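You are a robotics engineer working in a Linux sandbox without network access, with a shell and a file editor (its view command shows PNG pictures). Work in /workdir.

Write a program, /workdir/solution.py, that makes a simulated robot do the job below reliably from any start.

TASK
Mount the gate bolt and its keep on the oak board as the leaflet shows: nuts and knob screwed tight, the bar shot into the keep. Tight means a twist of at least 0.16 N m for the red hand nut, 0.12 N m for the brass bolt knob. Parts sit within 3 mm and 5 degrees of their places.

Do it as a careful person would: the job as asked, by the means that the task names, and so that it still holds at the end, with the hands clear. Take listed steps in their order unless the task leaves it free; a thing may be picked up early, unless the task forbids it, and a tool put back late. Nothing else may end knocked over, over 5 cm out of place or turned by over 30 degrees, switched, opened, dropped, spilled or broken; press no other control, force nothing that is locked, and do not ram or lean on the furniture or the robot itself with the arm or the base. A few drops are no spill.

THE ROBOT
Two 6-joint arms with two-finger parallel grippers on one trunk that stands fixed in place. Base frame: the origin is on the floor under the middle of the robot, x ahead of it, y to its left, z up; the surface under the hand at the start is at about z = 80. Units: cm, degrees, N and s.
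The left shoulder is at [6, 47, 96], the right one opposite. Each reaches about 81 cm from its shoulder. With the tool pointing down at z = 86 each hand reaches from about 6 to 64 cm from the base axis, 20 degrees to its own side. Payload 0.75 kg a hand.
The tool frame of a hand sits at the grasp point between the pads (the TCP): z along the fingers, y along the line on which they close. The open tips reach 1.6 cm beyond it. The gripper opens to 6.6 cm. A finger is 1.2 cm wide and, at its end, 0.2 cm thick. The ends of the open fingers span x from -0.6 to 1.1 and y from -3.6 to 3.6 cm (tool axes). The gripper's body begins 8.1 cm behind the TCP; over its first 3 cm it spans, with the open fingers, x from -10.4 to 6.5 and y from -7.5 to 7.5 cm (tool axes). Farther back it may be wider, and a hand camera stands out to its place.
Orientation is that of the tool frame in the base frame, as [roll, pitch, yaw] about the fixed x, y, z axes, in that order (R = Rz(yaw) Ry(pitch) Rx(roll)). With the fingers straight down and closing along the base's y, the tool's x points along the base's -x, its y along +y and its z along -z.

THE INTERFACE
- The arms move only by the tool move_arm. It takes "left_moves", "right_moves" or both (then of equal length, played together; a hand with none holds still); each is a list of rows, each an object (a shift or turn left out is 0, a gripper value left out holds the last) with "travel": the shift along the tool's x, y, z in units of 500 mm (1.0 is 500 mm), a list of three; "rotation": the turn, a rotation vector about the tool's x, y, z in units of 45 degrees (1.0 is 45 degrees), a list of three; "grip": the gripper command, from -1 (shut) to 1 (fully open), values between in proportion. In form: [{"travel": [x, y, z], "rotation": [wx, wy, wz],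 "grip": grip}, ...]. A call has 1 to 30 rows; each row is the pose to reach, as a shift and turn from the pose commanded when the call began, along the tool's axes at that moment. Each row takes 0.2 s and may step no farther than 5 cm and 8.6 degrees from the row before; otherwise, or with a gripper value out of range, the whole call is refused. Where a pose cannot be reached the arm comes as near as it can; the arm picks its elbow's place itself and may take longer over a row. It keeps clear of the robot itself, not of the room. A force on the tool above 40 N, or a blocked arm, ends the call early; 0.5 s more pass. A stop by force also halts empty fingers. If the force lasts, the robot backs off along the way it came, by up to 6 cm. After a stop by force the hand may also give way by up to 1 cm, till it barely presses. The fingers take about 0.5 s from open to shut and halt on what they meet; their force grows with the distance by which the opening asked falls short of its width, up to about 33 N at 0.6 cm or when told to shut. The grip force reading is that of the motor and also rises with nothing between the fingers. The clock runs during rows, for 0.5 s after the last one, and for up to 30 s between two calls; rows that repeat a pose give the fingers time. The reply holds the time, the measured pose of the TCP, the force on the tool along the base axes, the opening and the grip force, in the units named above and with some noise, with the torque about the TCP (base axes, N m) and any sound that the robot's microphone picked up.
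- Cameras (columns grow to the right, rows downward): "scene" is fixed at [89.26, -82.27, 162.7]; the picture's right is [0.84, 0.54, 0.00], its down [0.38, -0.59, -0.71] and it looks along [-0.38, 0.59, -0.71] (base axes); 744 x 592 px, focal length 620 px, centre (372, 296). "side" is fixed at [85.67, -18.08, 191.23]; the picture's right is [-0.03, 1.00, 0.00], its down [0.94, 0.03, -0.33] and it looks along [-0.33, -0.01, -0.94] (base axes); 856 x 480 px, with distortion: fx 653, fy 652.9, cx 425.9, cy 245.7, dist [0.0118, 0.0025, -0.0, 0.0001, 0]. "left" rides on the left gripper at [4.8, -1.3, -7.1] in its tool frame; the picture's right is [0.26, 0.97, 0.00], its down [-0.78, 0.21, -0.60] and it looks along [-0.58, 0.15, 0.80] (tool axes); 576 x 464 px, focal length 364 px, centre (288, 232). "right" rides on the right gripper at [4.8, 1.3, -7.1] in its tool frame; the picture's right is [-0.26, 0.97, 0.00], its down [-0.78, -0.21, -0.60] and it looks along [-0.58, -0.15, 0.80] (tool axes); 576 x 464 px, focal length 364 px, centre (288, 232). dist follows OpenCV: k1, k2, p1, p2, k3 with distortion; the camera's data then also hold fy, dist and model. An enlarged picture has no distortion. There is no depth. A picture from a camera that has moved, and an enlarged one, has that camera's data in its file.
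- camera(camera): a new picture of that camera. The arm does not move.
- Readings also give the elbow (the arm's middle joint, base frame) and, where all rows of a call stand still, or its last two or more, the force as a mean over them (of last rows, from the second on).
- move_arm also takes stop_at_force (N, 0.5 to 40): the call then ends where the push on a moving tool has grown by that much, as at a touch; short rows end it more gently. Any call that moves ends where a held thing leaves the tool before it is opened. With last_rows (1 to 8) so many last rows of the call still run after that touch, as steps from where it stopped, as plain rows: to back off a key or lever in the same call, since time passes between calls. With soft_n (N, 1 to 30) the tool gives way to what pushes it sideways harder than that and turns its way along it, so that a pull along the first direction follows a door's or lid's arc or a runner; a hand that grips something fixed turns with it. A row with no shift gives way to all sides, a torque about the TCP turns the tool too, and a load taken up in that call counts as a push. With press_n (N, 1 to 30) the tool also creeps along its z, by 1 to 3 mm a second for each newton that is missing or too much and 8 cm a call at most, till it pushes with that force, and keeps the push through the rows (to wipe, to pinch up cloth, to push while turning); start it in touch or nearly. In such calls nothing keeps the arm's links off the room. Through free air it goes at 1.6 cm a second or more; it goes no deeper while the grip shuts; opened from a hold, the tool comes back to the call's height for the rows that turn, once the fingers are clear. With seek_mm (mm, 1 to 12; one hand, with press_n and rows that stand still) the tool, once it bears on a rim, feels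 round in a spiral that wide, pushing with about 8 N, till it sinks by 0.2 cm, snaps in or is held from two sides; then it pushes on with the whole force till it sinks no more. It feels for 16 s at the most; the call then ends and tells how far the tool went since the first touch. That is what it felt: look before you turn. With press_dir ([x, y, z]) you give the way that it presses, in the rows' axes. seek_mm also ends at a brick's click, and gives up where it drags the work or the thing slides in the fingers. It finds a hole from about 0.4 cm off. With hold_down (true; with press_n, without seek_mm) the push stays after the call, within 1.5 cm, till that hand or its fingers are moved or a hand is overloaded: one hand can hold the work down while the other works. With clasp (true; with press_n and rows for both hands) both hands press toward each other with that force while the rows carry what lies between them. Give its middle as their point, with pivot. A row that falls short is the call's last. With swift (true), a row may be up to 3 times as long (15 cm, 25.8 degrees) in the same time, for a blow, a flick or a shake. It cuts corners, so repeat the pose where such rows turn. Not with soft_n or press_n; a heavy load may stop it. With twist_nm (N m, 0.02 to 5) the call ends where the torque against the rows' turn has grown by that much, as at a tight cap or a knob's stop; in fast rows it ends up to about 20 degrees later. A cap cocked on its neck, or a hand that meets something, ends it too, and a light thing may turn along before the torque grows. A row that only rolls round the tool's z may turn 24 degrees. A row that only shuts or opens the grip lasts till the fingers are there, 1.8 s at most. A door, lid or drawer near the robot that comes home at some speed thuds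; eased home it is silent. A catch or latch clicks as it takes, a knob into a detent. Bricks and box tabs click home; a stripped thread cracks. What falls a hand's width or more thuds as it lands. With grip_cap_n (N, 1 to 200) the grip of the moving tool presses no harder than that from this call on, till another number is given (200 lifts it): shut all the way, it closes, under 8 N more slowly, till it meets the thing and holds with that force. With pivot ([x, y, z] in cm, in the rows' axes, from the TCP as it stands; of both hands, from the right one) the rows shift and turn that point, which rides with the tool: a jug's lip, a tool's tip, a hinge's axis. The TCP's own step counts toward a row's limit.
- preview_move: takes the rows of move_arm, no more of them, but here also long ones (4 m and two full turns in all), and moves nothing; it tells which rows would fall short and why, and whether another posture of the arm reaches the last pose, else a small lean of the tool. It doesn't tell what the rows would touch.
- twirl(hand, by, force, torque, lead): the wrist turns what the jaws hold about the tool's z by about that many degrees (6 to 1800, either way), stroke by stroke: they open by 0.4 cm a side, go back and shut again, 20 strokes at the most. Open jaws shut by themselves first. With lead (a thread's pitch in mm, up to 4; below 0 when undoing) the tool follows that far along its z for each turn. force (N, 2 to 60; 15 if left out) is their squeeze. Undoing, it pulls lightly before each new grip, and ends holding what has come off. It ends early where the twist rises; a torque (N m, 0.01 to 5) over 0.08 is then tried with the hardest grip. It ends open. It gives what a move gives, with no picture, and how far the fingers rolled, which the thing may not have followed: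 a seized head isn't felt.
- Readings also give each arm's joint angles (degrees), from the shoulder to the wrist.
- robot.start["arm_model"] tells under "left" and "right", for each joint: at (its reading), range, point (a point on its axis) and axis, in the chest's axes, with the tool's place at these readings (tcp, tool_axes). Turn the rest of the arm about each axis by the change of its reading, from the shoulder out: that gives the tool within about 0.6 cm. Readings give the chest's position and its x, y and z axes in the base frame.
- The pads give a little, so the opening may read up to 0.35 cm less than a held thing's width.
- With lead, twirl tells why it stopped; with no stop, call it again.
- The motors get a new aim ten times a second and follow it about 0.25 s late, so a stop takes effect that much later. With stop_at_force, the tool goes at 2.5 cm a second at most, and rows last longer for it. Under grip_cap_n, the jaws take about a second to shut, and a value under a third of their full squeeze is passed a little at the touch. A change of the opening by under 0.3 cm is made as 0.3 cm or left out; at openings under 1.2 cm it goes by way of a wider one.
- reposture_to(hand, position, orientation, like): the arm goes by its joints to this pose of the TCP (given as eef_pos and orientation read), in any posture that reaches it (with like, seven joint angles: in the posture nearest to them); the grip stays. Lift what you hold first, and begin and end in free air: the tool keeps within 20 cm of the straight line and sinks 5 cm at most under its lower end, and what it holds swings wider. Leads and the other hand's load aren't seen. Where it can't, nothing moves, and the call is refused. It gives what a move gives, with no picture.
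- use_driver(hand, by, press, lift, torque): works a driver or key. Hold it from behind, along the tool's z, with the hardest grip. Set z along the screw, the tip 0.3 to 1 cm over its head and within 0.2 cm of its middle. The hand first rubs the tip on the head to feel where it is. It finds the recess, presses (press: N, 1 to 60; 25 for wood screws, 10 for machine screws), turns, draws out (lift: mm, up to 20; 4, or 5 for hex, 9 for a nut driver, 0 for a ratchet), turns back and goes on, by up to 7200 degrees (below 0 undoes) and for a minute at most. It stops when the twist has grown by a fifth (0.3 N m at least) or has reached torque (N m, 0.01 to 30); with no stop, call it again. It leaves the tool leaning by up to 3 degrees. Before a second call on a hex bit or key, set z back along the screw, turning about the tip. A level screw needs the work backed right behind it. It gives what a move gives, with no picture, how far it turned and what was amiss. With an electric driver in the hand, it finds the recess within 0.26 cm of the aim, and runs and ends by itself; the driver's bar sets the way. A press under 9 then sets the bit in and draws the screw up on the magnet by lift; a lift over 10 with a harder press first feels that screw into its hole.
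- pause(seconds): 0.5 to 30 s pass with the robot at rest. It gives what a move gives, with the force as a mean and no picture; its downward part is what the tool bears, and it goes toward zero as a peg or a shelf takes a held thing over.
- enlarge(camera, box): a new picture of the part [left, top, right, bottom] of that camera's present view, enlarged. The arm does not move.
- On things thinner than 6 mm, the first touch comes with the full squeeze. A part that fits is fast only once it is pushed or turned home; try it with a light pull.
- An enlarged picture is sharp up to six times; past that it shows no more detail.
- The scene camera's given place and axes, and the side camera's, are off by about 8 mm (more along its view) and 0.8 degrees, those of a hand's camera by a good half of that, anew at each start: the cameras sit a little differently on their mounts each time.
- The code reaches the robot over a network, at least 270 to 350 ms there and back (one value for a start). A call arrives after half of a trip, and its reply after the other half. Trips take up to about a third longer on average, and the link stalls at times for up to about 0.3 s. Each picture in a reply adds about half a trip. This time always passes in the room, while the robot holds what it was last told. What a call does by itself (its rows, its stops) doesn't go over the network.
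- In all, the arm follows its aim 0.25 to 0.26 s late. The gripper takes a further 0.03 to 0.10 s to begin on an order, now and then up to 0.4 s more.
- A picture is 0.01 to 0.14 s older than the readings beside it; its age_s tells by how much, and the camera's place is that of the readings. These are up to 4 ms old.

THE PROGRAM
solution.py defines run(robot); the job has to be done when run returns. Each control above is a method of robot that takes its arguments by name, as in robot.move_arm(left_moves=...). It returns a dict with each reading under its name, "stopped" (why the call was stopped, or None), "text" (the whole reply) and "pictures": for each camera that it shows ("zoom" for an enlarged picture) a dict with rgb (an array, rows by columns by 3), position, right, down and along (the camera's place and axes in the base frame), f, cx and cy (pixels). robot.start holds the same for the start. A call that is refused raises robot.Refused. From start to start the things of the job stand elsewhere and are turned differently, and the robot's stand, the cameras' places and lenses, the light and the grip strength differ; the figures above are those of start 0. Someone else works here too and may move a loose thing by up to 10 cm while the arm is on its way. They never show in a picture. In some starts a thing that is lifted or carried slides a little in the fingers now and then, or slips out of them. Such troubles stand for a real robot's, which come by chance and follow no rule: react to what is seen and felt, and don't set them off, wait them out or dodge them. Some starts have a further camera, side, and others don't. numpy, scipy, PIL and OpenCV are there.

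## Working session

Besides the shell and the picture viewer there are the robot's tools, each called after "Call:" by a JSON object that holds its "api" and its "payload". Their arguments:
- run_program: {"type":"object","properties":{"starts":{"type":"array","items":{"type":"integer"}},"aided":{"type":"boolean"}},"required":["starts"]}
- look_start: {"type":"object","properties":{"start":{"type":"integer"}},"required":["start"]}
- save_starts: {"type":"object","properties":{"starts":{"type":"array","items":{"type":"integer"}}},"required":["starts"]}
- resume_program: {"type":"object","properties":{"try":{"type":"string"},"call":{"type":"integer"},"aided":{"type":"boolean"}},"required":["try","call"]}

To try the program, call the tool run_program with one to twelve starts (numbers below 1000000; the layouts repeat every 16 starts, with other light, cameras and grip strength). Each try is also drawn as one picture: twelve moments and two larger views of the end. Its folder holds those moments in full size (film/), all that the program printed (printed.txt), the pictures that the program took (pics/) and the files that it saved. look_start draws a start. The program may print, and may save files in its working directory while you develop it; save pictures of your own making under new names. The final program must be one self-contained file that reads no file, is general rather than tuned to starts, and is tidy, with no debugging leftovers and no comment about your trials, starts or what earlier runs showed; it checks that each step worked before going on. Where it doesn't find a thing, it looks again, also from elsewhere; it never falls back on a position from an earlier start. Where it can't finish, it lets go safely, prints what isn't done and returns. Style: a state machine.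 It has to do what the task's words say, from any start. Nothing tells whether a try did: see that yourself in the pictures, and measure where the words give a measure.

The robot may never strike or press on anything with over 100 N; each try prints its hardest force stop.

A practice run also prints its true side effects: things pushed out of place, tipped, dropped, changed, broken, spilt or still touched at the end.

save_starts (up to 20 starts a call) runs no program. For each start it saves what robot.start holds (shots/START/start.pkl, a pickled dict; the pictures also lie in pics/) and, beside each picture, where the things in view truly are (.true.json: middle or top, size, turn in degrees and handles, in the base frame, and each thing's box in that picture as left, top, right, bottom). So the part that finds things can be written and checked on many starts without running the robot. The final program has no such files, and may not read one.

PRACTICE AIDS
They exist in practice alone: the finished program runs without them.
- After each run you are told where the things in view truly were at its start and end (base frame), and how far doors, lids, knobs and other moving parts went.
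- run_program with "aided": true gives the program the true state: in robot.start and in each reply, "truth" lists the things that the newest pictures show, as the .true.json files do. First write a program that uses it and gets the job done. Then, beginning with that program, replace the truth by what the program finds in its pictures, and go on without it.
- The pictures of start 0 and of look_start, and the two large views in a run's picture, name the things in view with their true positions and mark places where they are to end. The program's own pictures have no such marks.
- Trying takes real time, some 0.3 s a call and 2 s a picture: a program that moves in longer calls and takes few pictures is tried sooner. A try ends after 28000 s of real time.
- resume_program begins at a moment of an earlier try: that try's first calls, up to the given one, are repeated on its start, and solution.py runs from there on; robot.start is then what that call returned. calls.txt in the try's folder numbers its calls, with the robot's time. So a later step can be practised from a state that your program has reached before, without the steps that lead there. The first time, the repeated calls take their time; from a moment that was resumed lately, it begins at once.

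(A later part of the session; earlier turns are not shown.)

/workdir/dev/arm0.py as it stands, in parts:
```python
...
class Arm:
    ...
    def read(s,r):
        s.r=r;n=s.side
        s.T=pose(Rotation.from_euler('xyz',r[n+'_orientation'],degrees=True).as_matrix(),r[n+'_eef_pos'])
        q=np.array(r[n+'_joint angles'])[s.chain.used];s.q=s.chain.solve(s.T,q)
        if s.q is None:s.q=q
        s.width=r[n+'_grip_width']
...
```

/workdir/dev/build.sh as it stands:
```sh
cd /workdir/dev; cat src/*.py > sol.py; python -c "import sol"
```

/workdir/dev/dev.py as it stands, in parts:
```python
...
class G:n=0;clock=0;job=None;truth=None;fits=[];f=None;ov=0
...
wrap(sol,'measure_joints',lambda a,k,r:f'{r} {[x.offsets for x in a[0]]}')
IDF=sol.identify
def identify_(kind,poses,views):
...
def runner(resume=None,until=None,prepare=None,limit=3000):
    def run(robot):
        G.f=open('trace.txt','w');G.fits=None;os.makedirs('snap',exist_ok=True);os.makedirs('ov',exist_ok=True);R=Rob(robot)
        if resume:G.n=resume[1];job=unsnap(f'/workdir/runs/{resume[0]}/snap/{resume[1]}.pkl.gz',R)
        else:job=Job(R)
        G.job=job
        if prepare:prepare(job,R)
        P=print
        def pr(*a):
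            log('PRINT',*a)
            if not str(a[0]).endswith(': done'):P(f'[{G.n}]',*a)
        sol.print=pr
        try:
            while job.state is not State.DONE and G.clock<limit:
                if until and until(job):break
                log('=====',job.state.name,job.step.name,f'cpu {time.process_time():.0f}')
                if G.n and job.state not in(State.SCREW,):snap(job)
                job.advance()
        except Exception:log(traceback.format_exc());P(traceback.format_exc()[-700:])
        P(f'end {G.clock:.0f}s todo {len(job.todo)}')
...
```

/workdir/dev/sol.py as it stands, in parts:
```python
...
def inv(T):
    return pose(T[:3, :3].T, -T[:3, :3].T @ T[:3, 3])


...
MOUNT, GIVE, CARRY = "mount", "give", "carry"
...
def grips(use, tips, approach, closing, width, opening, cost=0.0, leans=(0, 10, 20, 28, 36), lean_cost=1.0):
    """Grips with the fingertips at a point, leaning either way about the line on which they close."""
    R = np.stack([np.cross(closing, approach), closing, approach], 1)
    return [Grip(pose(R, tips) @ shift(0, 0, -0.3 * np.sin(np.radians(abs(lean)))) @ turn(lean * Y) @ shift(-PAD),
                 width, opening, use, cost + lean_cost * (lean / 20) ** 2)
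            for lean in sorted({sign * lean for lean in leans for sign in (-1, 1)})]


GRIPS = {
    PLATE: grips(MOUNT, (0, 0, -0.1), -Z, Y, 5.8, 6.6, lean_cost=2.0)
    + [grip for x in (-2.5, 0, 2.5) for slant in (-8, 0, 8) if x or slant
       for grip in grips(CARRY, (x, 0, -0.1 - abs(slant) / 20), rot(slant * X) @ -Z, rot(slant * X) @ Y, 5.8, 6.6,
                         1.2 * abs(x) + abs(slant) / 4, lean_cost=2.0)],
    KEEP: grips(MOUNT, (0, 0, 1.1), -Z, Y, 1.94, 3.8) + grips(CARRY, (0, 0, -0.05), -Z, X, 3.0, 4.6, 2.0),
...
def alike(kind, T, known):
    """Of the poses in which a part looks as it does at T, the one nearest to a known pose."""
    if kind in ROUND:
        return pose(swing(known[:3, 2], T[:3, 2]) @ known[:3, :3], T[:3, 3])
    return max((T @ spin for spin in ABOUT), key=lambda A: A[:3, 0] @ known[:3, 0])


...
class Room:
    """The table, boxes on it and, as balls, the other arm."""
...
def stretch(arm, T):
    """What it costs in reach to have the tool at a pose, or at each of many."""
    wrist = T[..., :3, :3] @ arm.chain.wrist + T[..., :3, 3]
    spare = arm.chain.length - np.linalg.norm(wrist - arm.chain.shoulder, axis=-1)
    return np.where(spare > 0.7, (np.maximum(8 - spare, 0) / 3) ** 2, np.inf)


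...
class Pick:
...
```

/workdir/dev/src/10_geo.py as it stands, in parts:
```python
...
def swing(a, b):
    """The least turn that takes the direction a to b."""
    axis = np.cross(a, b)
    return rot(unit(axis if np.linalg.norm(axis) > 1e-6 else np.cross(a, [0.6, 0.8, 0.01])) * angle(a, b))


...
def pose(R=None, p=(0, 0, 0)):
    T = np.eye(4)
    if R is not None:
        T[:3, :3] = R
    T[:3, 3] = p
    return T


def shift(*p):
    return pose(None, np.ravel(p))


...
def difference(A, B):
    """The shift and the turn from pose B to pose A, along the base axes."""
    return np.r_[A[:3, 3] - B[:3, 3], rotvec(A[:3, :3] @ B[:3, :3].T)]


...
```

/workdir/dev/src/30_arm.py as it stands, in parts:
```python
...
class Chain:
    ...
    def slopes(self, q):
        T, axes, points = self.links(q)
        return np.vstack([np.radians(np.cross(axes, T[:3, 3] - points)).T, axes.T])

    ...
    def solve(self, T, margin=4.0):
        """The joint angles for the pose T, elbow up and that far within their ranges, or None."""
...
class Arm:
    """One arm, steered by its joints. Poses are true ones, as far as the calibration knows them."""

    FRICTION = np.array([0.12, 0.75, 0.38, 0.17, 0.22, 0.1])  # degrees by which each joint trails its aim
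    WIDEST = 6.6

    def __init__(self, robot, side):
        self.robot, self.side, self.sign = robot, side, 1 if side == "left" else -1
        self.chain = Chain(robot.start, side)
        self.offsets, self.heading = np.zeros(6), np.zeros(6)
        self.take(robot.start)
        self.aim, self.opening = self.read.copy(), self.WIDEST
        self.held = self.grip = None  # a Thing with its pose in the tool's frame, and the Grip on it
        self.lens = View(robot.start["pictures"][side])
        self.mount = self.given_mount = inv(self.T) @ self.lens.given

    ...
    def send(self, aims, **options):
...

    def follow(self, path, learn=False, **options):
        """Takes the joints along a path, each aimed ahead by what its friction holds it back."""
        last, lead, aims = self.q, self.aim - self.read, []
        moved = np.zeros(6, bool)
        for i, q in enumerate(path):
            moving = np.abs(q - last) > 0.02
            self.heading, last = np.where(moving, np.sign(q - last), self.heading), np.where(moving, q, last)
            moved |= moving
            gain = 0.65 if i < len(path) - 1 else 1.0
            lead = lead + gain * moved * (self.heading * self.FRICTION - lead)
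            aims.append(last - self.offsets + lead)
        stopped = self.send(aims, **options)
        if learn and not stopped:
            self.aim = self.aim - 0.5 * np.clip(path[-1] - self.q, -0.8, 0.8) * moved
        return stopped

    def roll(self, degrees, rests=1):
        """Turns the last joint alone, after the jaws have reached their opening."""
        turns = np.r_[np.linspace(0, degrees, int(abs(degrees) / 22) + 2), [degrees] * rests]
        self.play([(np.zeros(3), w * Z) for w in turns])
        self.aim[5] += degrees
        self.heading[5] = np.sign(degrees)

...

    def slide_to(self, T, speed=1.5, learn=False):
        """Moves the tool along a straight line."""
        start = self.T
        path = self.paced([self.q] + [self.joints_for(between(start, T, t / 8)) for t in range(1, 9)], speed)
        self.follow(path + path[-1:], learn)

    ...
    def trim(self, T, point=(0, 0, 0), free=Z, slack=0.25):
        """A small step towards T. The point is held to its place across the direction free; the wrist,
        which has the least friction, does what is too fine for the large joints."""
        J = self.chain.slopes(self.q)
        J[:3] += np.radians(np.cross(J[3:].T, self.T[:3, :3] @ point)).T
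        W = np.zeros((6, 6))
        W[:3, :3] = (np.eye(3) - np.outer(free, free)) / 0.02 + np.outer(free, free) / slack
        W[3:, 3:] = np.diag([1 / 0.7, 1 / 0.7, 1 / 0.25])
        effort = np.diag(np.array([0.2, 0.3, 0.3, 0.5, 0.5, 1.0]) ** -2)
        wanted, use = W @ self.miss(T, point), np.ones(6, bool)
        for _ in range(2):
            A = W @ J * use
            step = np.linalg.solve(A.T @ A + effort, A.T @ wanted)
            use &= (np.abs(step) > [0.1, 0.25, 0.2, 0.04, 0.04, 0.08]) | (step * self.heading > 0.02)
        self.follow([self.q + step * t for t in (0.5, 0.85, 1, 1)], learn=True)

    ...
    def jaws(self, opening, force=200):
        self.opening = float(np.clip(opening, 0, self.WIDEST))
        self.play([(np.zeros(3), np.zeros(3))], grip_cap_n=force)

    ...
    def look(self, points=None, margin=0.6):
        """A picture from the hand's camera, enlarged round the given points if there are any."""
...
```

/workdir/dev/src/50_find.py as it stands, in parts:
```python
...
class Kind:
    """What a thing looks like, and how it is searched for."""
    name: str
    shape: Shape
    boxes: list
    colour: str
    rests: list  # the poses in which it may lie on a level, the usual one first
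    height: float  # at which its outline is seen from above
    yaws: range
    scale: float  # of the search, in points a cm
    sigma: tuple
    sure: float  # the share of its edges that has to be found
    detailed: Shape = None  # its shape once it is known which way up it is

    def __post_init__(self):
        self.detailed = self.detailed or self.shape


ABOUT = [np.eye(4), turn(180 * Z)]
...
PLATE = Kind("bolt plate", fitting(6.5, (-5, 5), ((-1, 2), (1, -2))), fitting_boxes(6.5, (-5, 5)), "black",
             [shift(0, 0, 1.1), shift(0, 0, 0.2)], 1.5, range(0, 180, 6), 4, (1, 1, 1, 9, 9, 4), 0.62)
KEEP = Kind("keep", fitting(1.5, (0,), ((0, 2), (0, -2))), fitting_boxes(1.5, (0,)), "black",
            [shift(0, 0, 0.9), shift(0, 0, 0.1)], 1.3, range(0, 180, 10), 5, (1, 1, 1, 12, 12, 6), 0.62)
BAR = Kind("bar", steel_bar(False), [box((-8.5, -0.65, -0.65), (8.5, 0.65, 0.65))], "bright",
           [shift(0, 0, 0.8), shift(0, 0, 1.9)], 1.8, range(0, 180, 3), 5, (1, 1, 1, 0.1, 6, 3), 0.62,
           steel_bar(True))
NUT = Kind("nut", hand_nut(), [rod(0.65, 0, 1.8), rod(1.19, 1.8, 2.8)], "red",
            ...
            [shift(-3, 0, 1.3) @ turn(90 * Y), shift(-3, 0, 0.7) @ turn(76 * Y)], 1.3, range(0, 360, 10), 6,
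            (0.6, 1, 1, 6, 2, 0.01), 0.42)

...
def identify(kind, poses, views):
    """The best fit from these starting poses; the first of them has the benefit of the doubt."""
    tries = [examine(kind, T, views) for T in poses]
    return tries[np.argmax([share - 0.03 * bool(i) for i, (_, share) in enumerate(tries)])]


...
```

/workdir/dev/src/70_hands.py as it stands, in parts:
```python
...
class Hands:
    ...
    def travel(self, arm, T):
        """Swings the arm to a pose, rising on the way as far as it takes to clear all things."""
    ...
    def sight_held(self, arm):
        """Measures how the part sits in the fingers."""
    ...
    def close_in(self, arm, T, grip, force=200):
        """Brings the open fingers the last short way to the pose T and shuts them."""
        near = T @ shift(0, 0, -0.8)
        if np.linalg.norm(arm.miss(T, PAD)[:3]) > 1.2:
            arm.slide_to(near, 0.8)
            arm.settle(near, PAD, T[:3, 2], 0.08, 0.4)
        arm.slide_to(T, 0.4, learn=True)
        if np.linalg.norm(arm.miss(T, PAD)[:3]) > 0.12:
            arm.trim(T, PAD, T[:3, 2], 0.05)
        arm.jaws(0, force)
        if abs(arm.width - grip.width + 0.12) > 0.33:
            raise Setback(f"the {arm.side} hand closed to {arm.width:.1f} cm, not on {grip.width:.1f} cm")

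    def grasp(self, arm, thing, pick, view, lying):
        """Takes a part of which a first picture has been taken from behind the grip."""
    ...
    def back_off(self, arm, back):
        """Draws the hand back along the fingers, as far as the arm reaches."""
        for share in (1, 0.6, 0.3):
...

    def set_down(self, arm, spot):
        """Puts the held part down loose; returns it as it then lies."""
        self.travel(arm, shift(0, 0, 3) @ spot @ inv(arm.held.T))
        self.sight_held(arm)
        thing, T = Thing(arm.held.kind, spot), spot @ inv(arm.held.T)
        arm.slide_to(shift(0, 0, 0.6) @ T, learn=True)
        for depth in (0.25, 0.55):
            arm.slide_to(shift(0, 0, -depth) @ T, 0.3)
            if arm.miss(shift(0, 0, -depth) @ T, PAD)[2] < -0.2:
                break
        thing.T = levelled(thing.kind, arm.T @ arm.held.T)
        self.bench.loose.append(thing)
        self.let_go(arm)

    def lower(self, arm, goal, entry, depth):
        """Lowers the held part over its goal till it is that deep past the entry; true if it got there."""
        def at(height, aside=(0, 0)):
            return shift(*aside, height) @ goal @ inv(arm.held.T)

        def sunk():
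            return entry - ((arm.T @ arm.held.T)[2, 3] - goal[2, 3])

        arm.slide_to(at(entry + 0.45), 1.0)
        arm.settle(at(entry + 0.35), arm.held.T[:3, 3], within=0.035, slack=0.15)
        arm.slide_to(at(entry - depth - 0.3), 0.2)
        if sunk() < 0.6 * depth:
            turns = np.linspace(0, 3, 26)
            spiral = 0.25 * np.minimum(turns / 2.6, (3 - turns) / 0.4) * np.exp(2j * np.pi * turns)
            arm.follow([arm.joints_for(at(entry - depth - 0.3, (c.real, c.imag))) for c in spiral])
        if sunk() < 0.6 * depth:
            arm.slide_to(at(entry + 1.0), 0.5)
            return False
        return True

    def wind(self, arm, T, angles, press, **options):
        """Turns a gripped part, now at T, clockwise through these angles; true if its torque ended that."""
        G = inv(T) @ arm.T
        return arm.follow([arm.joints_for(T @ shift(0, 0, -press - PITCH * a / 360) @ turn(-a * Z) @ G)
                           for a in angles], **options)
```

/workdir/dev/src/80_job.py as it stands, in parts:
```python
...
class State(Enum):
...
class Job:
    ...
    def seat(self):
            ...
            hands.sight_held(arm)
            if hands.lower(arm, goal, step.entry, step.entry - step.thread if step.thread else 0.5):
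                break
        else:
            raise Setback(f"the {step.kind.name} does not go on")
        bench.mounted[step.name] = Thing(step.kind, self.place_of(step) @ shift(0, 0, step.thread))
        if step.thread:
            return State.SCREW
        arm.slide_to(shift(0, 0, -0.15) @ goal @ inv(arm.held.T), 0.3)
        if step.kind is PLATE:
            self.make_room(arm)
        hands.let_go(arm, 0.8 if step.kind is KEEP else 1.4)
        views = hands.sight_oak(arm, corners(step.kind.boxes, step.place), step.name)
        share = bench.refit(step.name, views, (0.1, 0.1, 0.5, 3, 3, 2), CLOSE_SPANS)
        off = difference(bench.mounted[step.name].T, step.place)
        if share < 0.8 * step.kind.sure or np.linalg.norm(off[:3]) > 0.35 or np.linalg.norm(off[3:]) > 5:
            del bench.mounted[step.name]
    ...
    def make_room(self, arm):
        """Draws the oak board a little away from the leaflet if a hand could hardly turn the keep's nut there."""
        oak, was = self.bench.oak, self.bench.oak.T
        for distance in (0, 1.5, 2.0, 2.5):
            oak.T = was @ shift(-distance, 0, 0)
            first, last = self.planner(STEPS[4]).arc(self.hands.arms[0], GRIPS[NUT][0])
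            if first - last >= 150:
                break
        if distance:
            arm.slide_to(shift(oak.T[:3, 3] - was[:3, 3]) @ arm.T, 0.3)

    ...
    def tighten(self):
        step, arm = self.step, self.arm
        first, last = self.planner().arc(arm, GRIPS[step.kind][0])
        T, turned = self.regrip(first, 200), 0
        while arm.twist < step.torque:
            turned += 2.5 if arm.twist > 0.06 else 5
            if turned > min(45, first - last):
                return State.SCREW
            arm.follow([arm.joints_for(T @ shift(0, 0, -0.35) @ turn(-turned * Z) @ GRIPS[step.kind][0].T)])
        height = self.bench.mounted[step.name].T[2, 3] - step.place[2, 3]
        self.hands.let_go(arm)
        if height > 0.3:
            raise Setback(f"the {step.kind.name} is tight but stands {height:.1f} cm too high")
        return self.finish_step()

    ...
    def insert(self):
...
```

View /tmp/a.png

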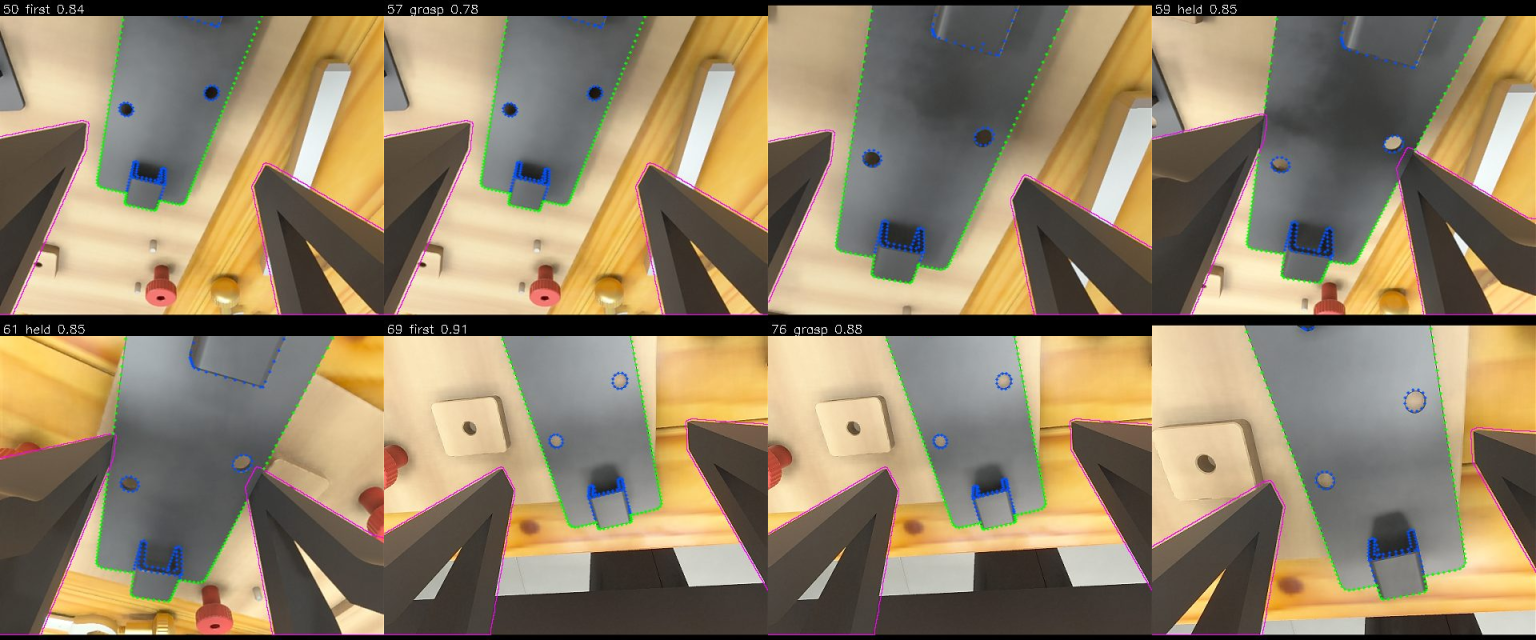

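```bash
cd /workdir; python - <<'E'
p='/workdir/dev/src/30_arm.py';s=open(p).read()
a=s.index("    def follow(self");b=s.index("    def roll(self")
s=s[:a]+'''    def follow(self, path, learn=True, **options):
        """Takes the joints along a path, each aimed ahead by what its friction and its load hold it back.
        Where the hand is to touch nothing, what it then misses is learnt as sag."""
        last, lead, aims = self.q, self.aim - self.read, []
        moved = np.zeros(6, bool)
        load = self.held.kind.weight * self.chain.slopes(path[-1])[2] * self.GIVE if self.held else 0
        for i, q in enumerate(path):
            moving = np.abs(q - last) > 0.02
            self.heading, last = np.where(moving, np.sign(q - last), self.heading), np.where(moving, q, last)
            moved |= moving
            gain = 0.65 if i < len(path) - 1 else 1.0
            lead = lead + gain * moved * (self.heading * self.FRICTION + self.sag + load - lead)
            aims.append(last - self.offsets + lead)
        stopped = self.send(aims, **options)
        if learn and not stopped:
            self.sag = self.sag + 0.5 * np.clip(path[-1] - self.q, -0.8, 0.8) * moved
        return stopped

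'''+s[b:]
s=s.replace("self.offsets, self.heading = np.zeros(6), np.zeros(6)","self.offsets, self.heading, self.sag = np.zeros((3, 6))")
s=s.replace("    WIDEST = 6.6\n","    GIVE = np.array([0, 0.25, 0.4, 0.5, 0.5, 0])  # degrees by which it gives, for a load of 1 N at 57 cm\n    WIDEST = 6.6\n")
s=s.replace("def slide_to(self, T, speed=1.5, learn=False)","def slide_to(self, T, speed=1.5, learn=True)").replace("for t in (0.5, 0.85, 1, 1)], learn=True)","for t in (0.5, 0.85, 1, 1)])")
open(p,'w').write(s)
p='/workdir/dev/src/50_find.py';s=open(p).read()
s=s.replace('''    detailed: Shape = None''','''    weight: float = 0.0
    detailed: Shape = None''').replace("(1, 1, 1, 9, 9, 4), 0.62)","(1, 1, 1, 9, 9, 4), 0.62, 2.1)").replace("(1, 1, 1, 12, 12, 6), 0.62)","(1, 1, 1, 12, 12, 6), 0.62, 0.6)").replace("6, 3), 0.62,\n","6, 3), 0.62, 2.2,\n").replace("(0.6, 1, 1, 6, 2, 0.01), 0.42)","(0.6, 1, 1, 6, 2, 0.01), 0.42, 0.7)")
open(p,'w').write(s)
p='/workdir/dev/src/70_hands.py';s=open(p).read()
s=s.replace("arm.slide_to(T, 0.4, learn=True)","arm.slide_to(T, 0.4, learn=False)").replace("@ T, learn=True)","@ T)").replace("arm.slide_to(shift(0, 0, -depth) @ T, 0.3)","arm.slide_to(shift(0, 0, -depth) @ T, 0.3, learn=False)")
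s=s.replace("depth - 0.3), 0.2)","depth - 0.3), 0.2, learn=False)").replace("for c in spiral])","for c in spiral], False)").replace("for a in angles], **options)","for a in angles], False, **options)")
open(p,'w').write(s)
p='/workdir/dev/src/80_job.py';s=open(p).read()
s=s.replace(", learn=True)",")").replace("inv(arm.held.T), 0.3)","inv(arm.held.T), 0.3, learn=False)").replace("@ arm.T, 0.3)","@ arm.T, 0.3, learn=False)").replace("@ GRIPS[step.kind][0].T)])","@ GRIPS[step.kind][0].T)], False)")
open(p,'w').write(s)
p='/workdir/dev/dev.py';s=open(p).read()
s=s.replace("IDF=sol.identify","""FOL=Arm.follow
def follow_(a,path,learn=True,**k):
    q0=a.q;r=FOL(a,path,learn,**k)
    with open('lead.txt','a') as f:f.write(' '.join(f'{x:.4f}' for x in np.r_[G.n,a.sign,learn and not r,a.held.kind.weight if a.held else 0,a.aim-a.read,a.heading,path[-1]-q0,path[-1]-a.q,a.chain.slopes(a.q)[2],a.q,len(path)])+'\\n')
    return r
Arm.follow=follow_
IDF=sol.identify""")
s=s.replace("        G.job=job\n","""        G.job=job
        for a in job.hands.arms:
            if not hasattr(a,'sag'):a.sag=np.zeros(6)
""")
open(p,'w').write(s)
E
bash dev/build.sh; cat > solution.py <<'E'
import sys;sys.path.insert(0,'/workdir/dev')
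from dev import *
def prep(job,R):
    H,B=job.hands,job.bench;arm=H.arms[1];thing=[t for t in B.loose if t.kind is PLATE][0];home=thing.T.copy();home[2,3]=80.95
    for name,tips,w,o,lean in (('edge0',(0,0,-.1),5.8,6.6,0),('edge0deep',(0,0,-.4),5.8,6.6,0),('edge10',(0,0,-.1),5.8,6.6,10),('edge20',(0,0,-.3),5.8,6.6,-20),('edge30',(0,0,-.3),5.8,6.6,-30),('guide',(4.7,0,.5),1.94,3.6,0),('guide20',(4.7,0,.5),1.94,3.6,-20),('edge10',(0,0,-.1),5.8,6.6,-10)):
        gs=[g for g in grips(CARRY,tips,-Z,Y,w,o,leans=(abs(lean),))]
        picks=[Pick(arm,thing,s,g) for s in ABOUT for g in gs];room=Room([])
        p=min(picks,key=lambda p:stretch(arm,thing.T@p.T)+99*(arm.chain.solve(thing.T@p.T) is None)+(p.grip is not gs[0 if lean<0 else -1])*3)
        try:
            arm.jaws(6.6);H.travel(arm,thing.T@p.T@shift(0,0,-6));v=arm.look(thing.corners,2.5);T,sh=identify(PLATE,[thing.T],[v]);thing.T=alike(PLATE,T,thing.T)
            arm.jaws(o);H.grasp(arm,thing,p,v,True);B.loose.remove(thing);F=arm.reply['left_ft_force'];h0=arm.held.T.copy()
            arm.slide_to(shift(0,0,2)@arm.T,.8);H.sight_held(arm);h1=arm.held.T.copy()
            T=arm.T;arm.slide_to(shift(-2,3,1)@T,2.4);arm.slide_to(T,2.4);R.pause(seconds=10);H.sight_held(arm);h2=arm.held.T
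            print(name,'ok',F,'origin in tool',(h1@[*tips[:2],0,1])[:3],'slip',difference(h1,h0),difference(h2,h1))
            H.set_down(arm,pose(swing(thing.T[:3,2],Z)@thing.T[:3,:3],home[:3,3]));thing=B.loose[-1]
        except Setback as e:
            print(name,str(e)[:70]);arm.held=None;arm.jaws(6.6);H.back_off(arm,3)
            if thing not in B.loose:B.loose.append(thing)
    job.state=State.DONE
run=runner(('017_start32',65),prepare=prep)
E
sed -n 63,68p runs/017_start32/calls.txt
```

```text
63 129.1 s move_arm
64 130.3 s move_arm
65 132.4 s move_arm
66 136.9 s move_arm
67 143.8 s move_arm
68 145.2 s move_arm
```

Call:
{"api": "resume_program", "payload": {"try": "017_start32", "call": 65}}

```text
start 32: the program ran to its end; ended at 508 s after 193 calls; force stops 0; side effects: none; picture: runs/018_start32/film.png
truly, at the start (base frame, cm): bolt plate middle [40.2, 26.5, 82.7], turned -90.0 degrees; bolt keep middle [30.4, 26.0, 81.9], turned 18.0 degrees; square steel bar middle [50.3, 22.1, 80.6], turned -74.0 degrees; red hand nut middle [32.4, 15.9, 82.3], turned 136.0 degrees; red hand nut middle [37.8, -1.9, 81.4], turned -179.0 degrees; red hand nut middle [43.6, 11.9, 82.3], turned 64.0 degrees; brass bolt knob middle [50.4, 9.4, 81.2], turned 22.0 degrees; oak sample board middle [40.0, -15.0, 82.4], turned -90.0 degrees; gate bolt parts board middle [37.2, 17.5, 80.9], turned -90.0 degrees; twenty-two millimetre spanner middle [53.8, -3.9, 80.4], turned -88.0 degrees; blue padlock shackle middle [62.5, 22.5, 80.6], slid to 0.95 (shut 0.0, open 0.9); blue padlock middle [66.3, 24.2, 80.9], turned -65.0 degrees; small padlock shackle middle [69.6, -13.2, 85.2], slid to 0.8 (shut 0.0, open 0.8); twenty-four millimetre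 spanner middle [54.6, -31.5, 80.5], turned 91.0 degrees; blue padlock key middle [68.2, 25.1, 80.9], turned -65.0 degrees; small padlock middle [69.6, -13.2, 81.6], turned 145.0 degrees
truly, at the end (base frame, cm): bolt plate middle [34.0, 4.6, 81.9], turned 10.0 degrees; bolt keep middle [30.5, 26.1, 81.9], turned 18.0 degrees; square steel bar middle [50.3, 22.1, 80.6], turned -74.0 degrees; red hand nut middle [32.4, 15.9, 82.3], turned 136.0 degrees; red hand nut middle [37.8, -1.9, 81.4], turned -179.0 degrees; red hand nut middle [43.7, 12.0, 82.3], turned 64.0 degrees; brass bolt knob middle [50.4, 9.4, 81.2], turned 22.0 degrees; gate bolt parts board middle [37.2, 17.7, 80.9], turned -90.0 degrees; oak sample board middle [40.0, -15.0, 82.4], turned -90.0 degrees; twenty-two millimetre spanner middle [53.8, -3.9, 80.4], turned -88.0 degrees; blue padlock shackle middle [62.5, 22.5, 80.6], slid to 0.95 (shut 0.0, open 0.9); blue padlock middle [66.3, 24.2, 80.9], turned -65.0 degrees; small padlock shackle middle [69.6, -13.2, 85.2], slid to 0.8 (shut 0.0, open 0.8); small padlock middle [69.6, -13.2, 81.6], turned 145.0 degrees; blue padlock key middle [68.2, 25.1, 80.9], turned -65.0 degrees; gate bolt leaflet middle [37.7, -52.7, 93.3], turned -93.0 degrees
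truly, parts that move: blue padlock shackle slides from 0 (shut) to 9 (open) mm: 9.5 at the start, 9.5 to 9.5 on the way, 9.5 at the end; small padlock shackle slides from 0 (shut) to 8 (open) mm: 8 at the start, 8 to 8 on the way, 8 at the end; big padlock shackle slides from 0 (shut) to 11 (open) mm: 10.5 at the start, 10.5 to 10.5 on the way, 10.5 at the end; vice jaw slides from 0 (shut) to 80 (open) mm: -0 at the start, -0 to -0 on the way, -0 at the end
edge0 ok [-4.4, 5.6, 3.8] origin in tool [0.18 0.01 1.62] slip [-0.1   0.01 -0.02  0.42 -0.2   0.29] [-0.    0.    0.   -0.    0.01 -0.  ]
edge0deep ok [-0.3, 0.0, 8.8] origin in tool [0.2  0.01 1.61] slip [-0.12  0.01 -0.05  0.34 -0.16  0.  ] [-0.    0.    0.    0.   -0.   -0.01]
edge10 ok [-5.7, 7.6, 3.8] origin in tool [0.24 0.01 1.76] slip [-0.06  0.01  0.    0.02  0.07  0.11] [0.   0.   0.   0.06 0.02 0.  ]
edge20 ok [0.6, -4.8, 13.4] origin in tool [0.42 0.01 1.86] slip [-0.05  0.01  0.04  0.12  0.07 -0.03] [-0.   -0.   -0.    0.02  0.01  0.  ]
edge30 ok [-4.0, 7.6, 7.1] origin in tool [0.4  0.01 1.97] slip [-0.08  0.01  0.07 -0.13 -0.19 -0.02] [ 0.   -0.   -0.   -0.03  0.06  0.03]
guide ok [1.3, -3.4, 7.4] origin in tool [0.3  0.02 2.1 ] slip [-0.08 -0.02  0.01 -0.45  0.21 -0.31] [-0.    0.    0.01  0.04 -0.17  0.05]
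guide20 ok [-5.1, 6.6, 1.7] origin in tool [ 0.34 -0.    2.17] slip [-0.17  0.04  0.13  1.08 -0.97  0.07] [ 0.   -0.    0.01 -0.01 -0.12 -0.  ]
edge10 ok [0.1, 0.0, 5.8] origin in tool [0.07 0.01 1.78] slip [-0.14  0.01  0.02  0.44 -0.2   0.14] [-0.   -0.   -0.    0.03 -0.02  0.01]
end 508s todo 7
```

```bash
cd /workdir; cat > dev/lead.py <<'E'
import sys,glob,numpy as np
np.set_printoptions(precision=2,suppress=True,linewidth=200)
for f in sys.argv[1:]:
    D=np.loadtxt(f'runs/{f}/lead.txt')
    for sg in(1,-1):
        d=D[(D[:,1]==sg)&(D[:,2]==1)]
        if len(d)<15:continue
        lead,head,step,res,Jz,q=[d[:,4+6*i:10+6*i] for i in range(6)];w=d[:,3]
        print(f,sg,len(d))
        for j in range(6):
            m=np.abs(step[:,j])>0.03
            A=np.c_[head[m,j],(w*Jz[:,j])[m],Jz[m,j]-Jz[m,j].mean(),np.ones(m.sum())]
            x=np.linalg.solve(A.T@A+np.diag([0,1e-2,1e-2,0]),A.T@lead[m,j]);r=lead[m,j]-A@x
            print('  j',j,'fric,give,posture,const',x,'sd %.2f'%r.std(),'res sd %.2f'%res[m,j].std())
E
python dev/lead.py 018_start32; awk '{print $1,$3,$4,"| lead",$6,$7,$9,"| head",$12,$13,$15,"| step",$18,$19,$21,"| res",$24,$25,$27,$NF}' runs/018_start32/lead.txt | sed -n 12,36p
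```

```text
018_start32 1 92
  j 0 fric,give,posture,const [0.15 0.   0.   0.08] sd 0.08 res sd 0.11
  j 1 fric,give,posture,const [ 0.94  0.16  1.92 -0.13] sd 0.15 res sd 0.29
  j 2 fric,give,posture,const [0.39 0.14 0.19 0.07] sd 0.24 res sd 0.29
  j 3 fric,give,posture,const [ 0.16  0.62 -0.95  0.45] sd 0.16 res sd 0.17
  j 4 fric,give,posture,const [ 0.16  0.35 -0.97 -0.03] sd 0.23 res sd 0.27
  j 5 fric,give,posture,const [ 0.15  0.    0.   -0.04] sd 0.21 res sd 0.22
88.0000 1.0000 0.0000 | lead -1.1978 -0.1653 0.1547 | head -1.0000 -1.0000 1.0000 | step -3.4708 -2.0065 5.4773 | res -0.5011 -0.0168 -0.1025 6.0000
90.0000 1.0000 0.0000 | lead -0.9354 -0.6609 0.5211 | head -1.0000 -1.0000 1.0000 | step -1.0153 -2.2033 3.6215 | res 0.0119 -0.5040 0.3151 4.0000
93.0000 1.0000 0.0000 | lead 0.8668 0.3203 0.0411 | head 1.0000 1.0000 -1.0000 | step 3.3798 0.8700 -3.6770 | res 0.3082 -0.0309 0.1176 6.0000
95.0000 1.0000 0.0000 | lead 0.5542 0.8136 -0.4956 | head 1.0000 1.0000 -1.0000 | step 1.6675 0.9964 -2.3347 | res -0.1586 0.4779 -0.4779 6.0000
96.0000 1.0000 0.0000 | lead 0.5276 0.2905 0.0714 | head 1.0000 1.0000 1.0000 | step 0.0000 0.0733 0.0545 | res -0.0265 -0.2732 -0.1119 4.0000
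97.0000 1.0000 0.0000 | lead 0.5584 0.1038 0.1286 | head 1.0000 1.0000 -1.0000 | step 0.0000 0.0000 -0.5536 | res 0.0308 -0.1867 0.4412 4.0000
98.0000 1.0000 0.0000 | lead 0.5116 0.4615 -0.0236 | head 1.0000 1.0000 1.0000 | step 0.0000 0.0229 0.1220 | res -0.0468 0.0234 -0.3533 4.0000
99.0000 1.0000 0.0000 | lead 0.5088 0.2959 -0.3831 | head 1.0000 1.0000 -1.0000 | step 0.0000 0.0000 -0.3447 | res -0.0028 -0.1656 -0.1144 4.0000
100.0000 1.0000 0.0000 | lead 0.4966 0.2801 0.0442 | head 1.0000 1.0000 -1.0000 | step 0.0000 0.0000 -0.3791 | res -0.0122 -0.0159 0.3701 4.0000
101.0000 0.0000 0.0000 | lead 1.0702 0.5876 -0.3163 | head 1.0000 1.0000 -1.0000 | step 0.4903 0.1337 -0.2216 | res 0.4368 0.1566 -0.1755 5.0000
102.0000 1.0000 0.0000 | lead 1.0586 0.5933 -0.2775 | head 1.0000 1.0000 -1.0000 | step 0.4251 0.1435 -0.1367 | res 0.4251 0.1435 -0.1367 4.0000
104.0000 1.0000 2.1000 | lead -1.3234 -0.5254 0.1650 | head -1.0000 -1.0000 1.0000 | step -1.7002 -1.0380 2.7377 | res -0.2042 0.1197 -0.0642 6.0000
106.0000 1.0000 2.1000 | lead -1.2832 0.7255 -0.5445 | head -1.0000 1.0000 -1.0000 | step -7.4081 11.2267 -3.8163 | res -0.0947 0.5374 -0.3035 5.0000
107.0000 1.0000 2.1000 | lead 0.4724 -0.3515 0.0014 | head 1.0000 -1.0000 1.0000 | step 7.3134 -10.6893 3.5127 | res 0.2413 -0.0361 -0.0458 5.0000
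110.0000 1.0000 2.1000 | lead -1.4966 0.4009 0.0016 | head -1.0000 1.0000 -1.0000 | step -2.3466 2.2533 -0.7780 | res -0.3518 -0.0193 0.4235 4.0000
112.0000 1.0000 2.1000 | lead 0.5823 0.2774 0.0240 | head 1.0000 1.0000 -1.0000 | step 1.5187 1.5691 -3.2174 | res 0.4029 -0.1435 0.2345 5.0000
113.0000 0.0000 2.1000 | lead 0.6694 0.3295 -0.2924 | head 1.0000 1.0000 -1.0000 | step 1.1677 0.2431 -0.9169 | res 0.2886 -0.0061 -0.1991 7.0000
115.0000 1.0000 0.0000 | lead -1.2873 0.0495 -0.3061 | head -1.0000 -1.0000 1.0000 | step -3.4662 -2.0235 5.4897 | res -0.6301 0.0589 -0.6591 6.0000
117.0000 1.0000 0.0000 | lead -0.8635 0.1931 0.0472 | head -1.0000 1.0000 -1.0000 | step -4.1787 3.4053 -1.9189 | res 0.1088 -0.5870 0.4637 5.0000
120.0000 1.0000 0.0000 | lead 0.7561 0.2338 0.0390 | head 1.0000 1.0000 -1.0000 | step 3.6827 0.4965 -3.7583 | res 0.1739 -0.2359 0.2236 6.0000
122.0000 1.0000 0.0000 | lead 0.8291 0.2829 0.1241 | head 1.0000 1.0000 -1.0000 | step 1.6944 0.4805 -2.2127 | res 0.1600 -0.0857 0.1969 6.0000
123.0000 0.0000 0.0000 | lead 0.9687 0.3525 -0.0915 | head 1.0000 1.0000 -1.0000 | step 0.9678 0.1151 -0.8201 | res 0.2196 0.0366 -0.1171 6.0000
124.0000 1.0000 0.0000 | lead 0.9454 0.3709 -0.0628 | head 1.0000 1.0000 -1.0000 | step 0.2056 0.0494 -0.1198 | res 0.1963 0.0451 -0.1064 4.0000
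126.0000 1.0000 2.1000 | lead -1.2713 -0.7278 0.3199 | head -1.0000 -1.0000 1.0000 | step -1.8040 -0.9631 2.7070 | res -0.1577 0.0969 -0.0790 6.0000
128.0000 1.0000 2.1000 | lead -1.2582 0.3725 -0.0321 | head -1.0000 1.0000 -1.0000 | step -7.1287 10.5602 -3.2865 | res -0.0985 0.3751 0.0448 5.0000
```

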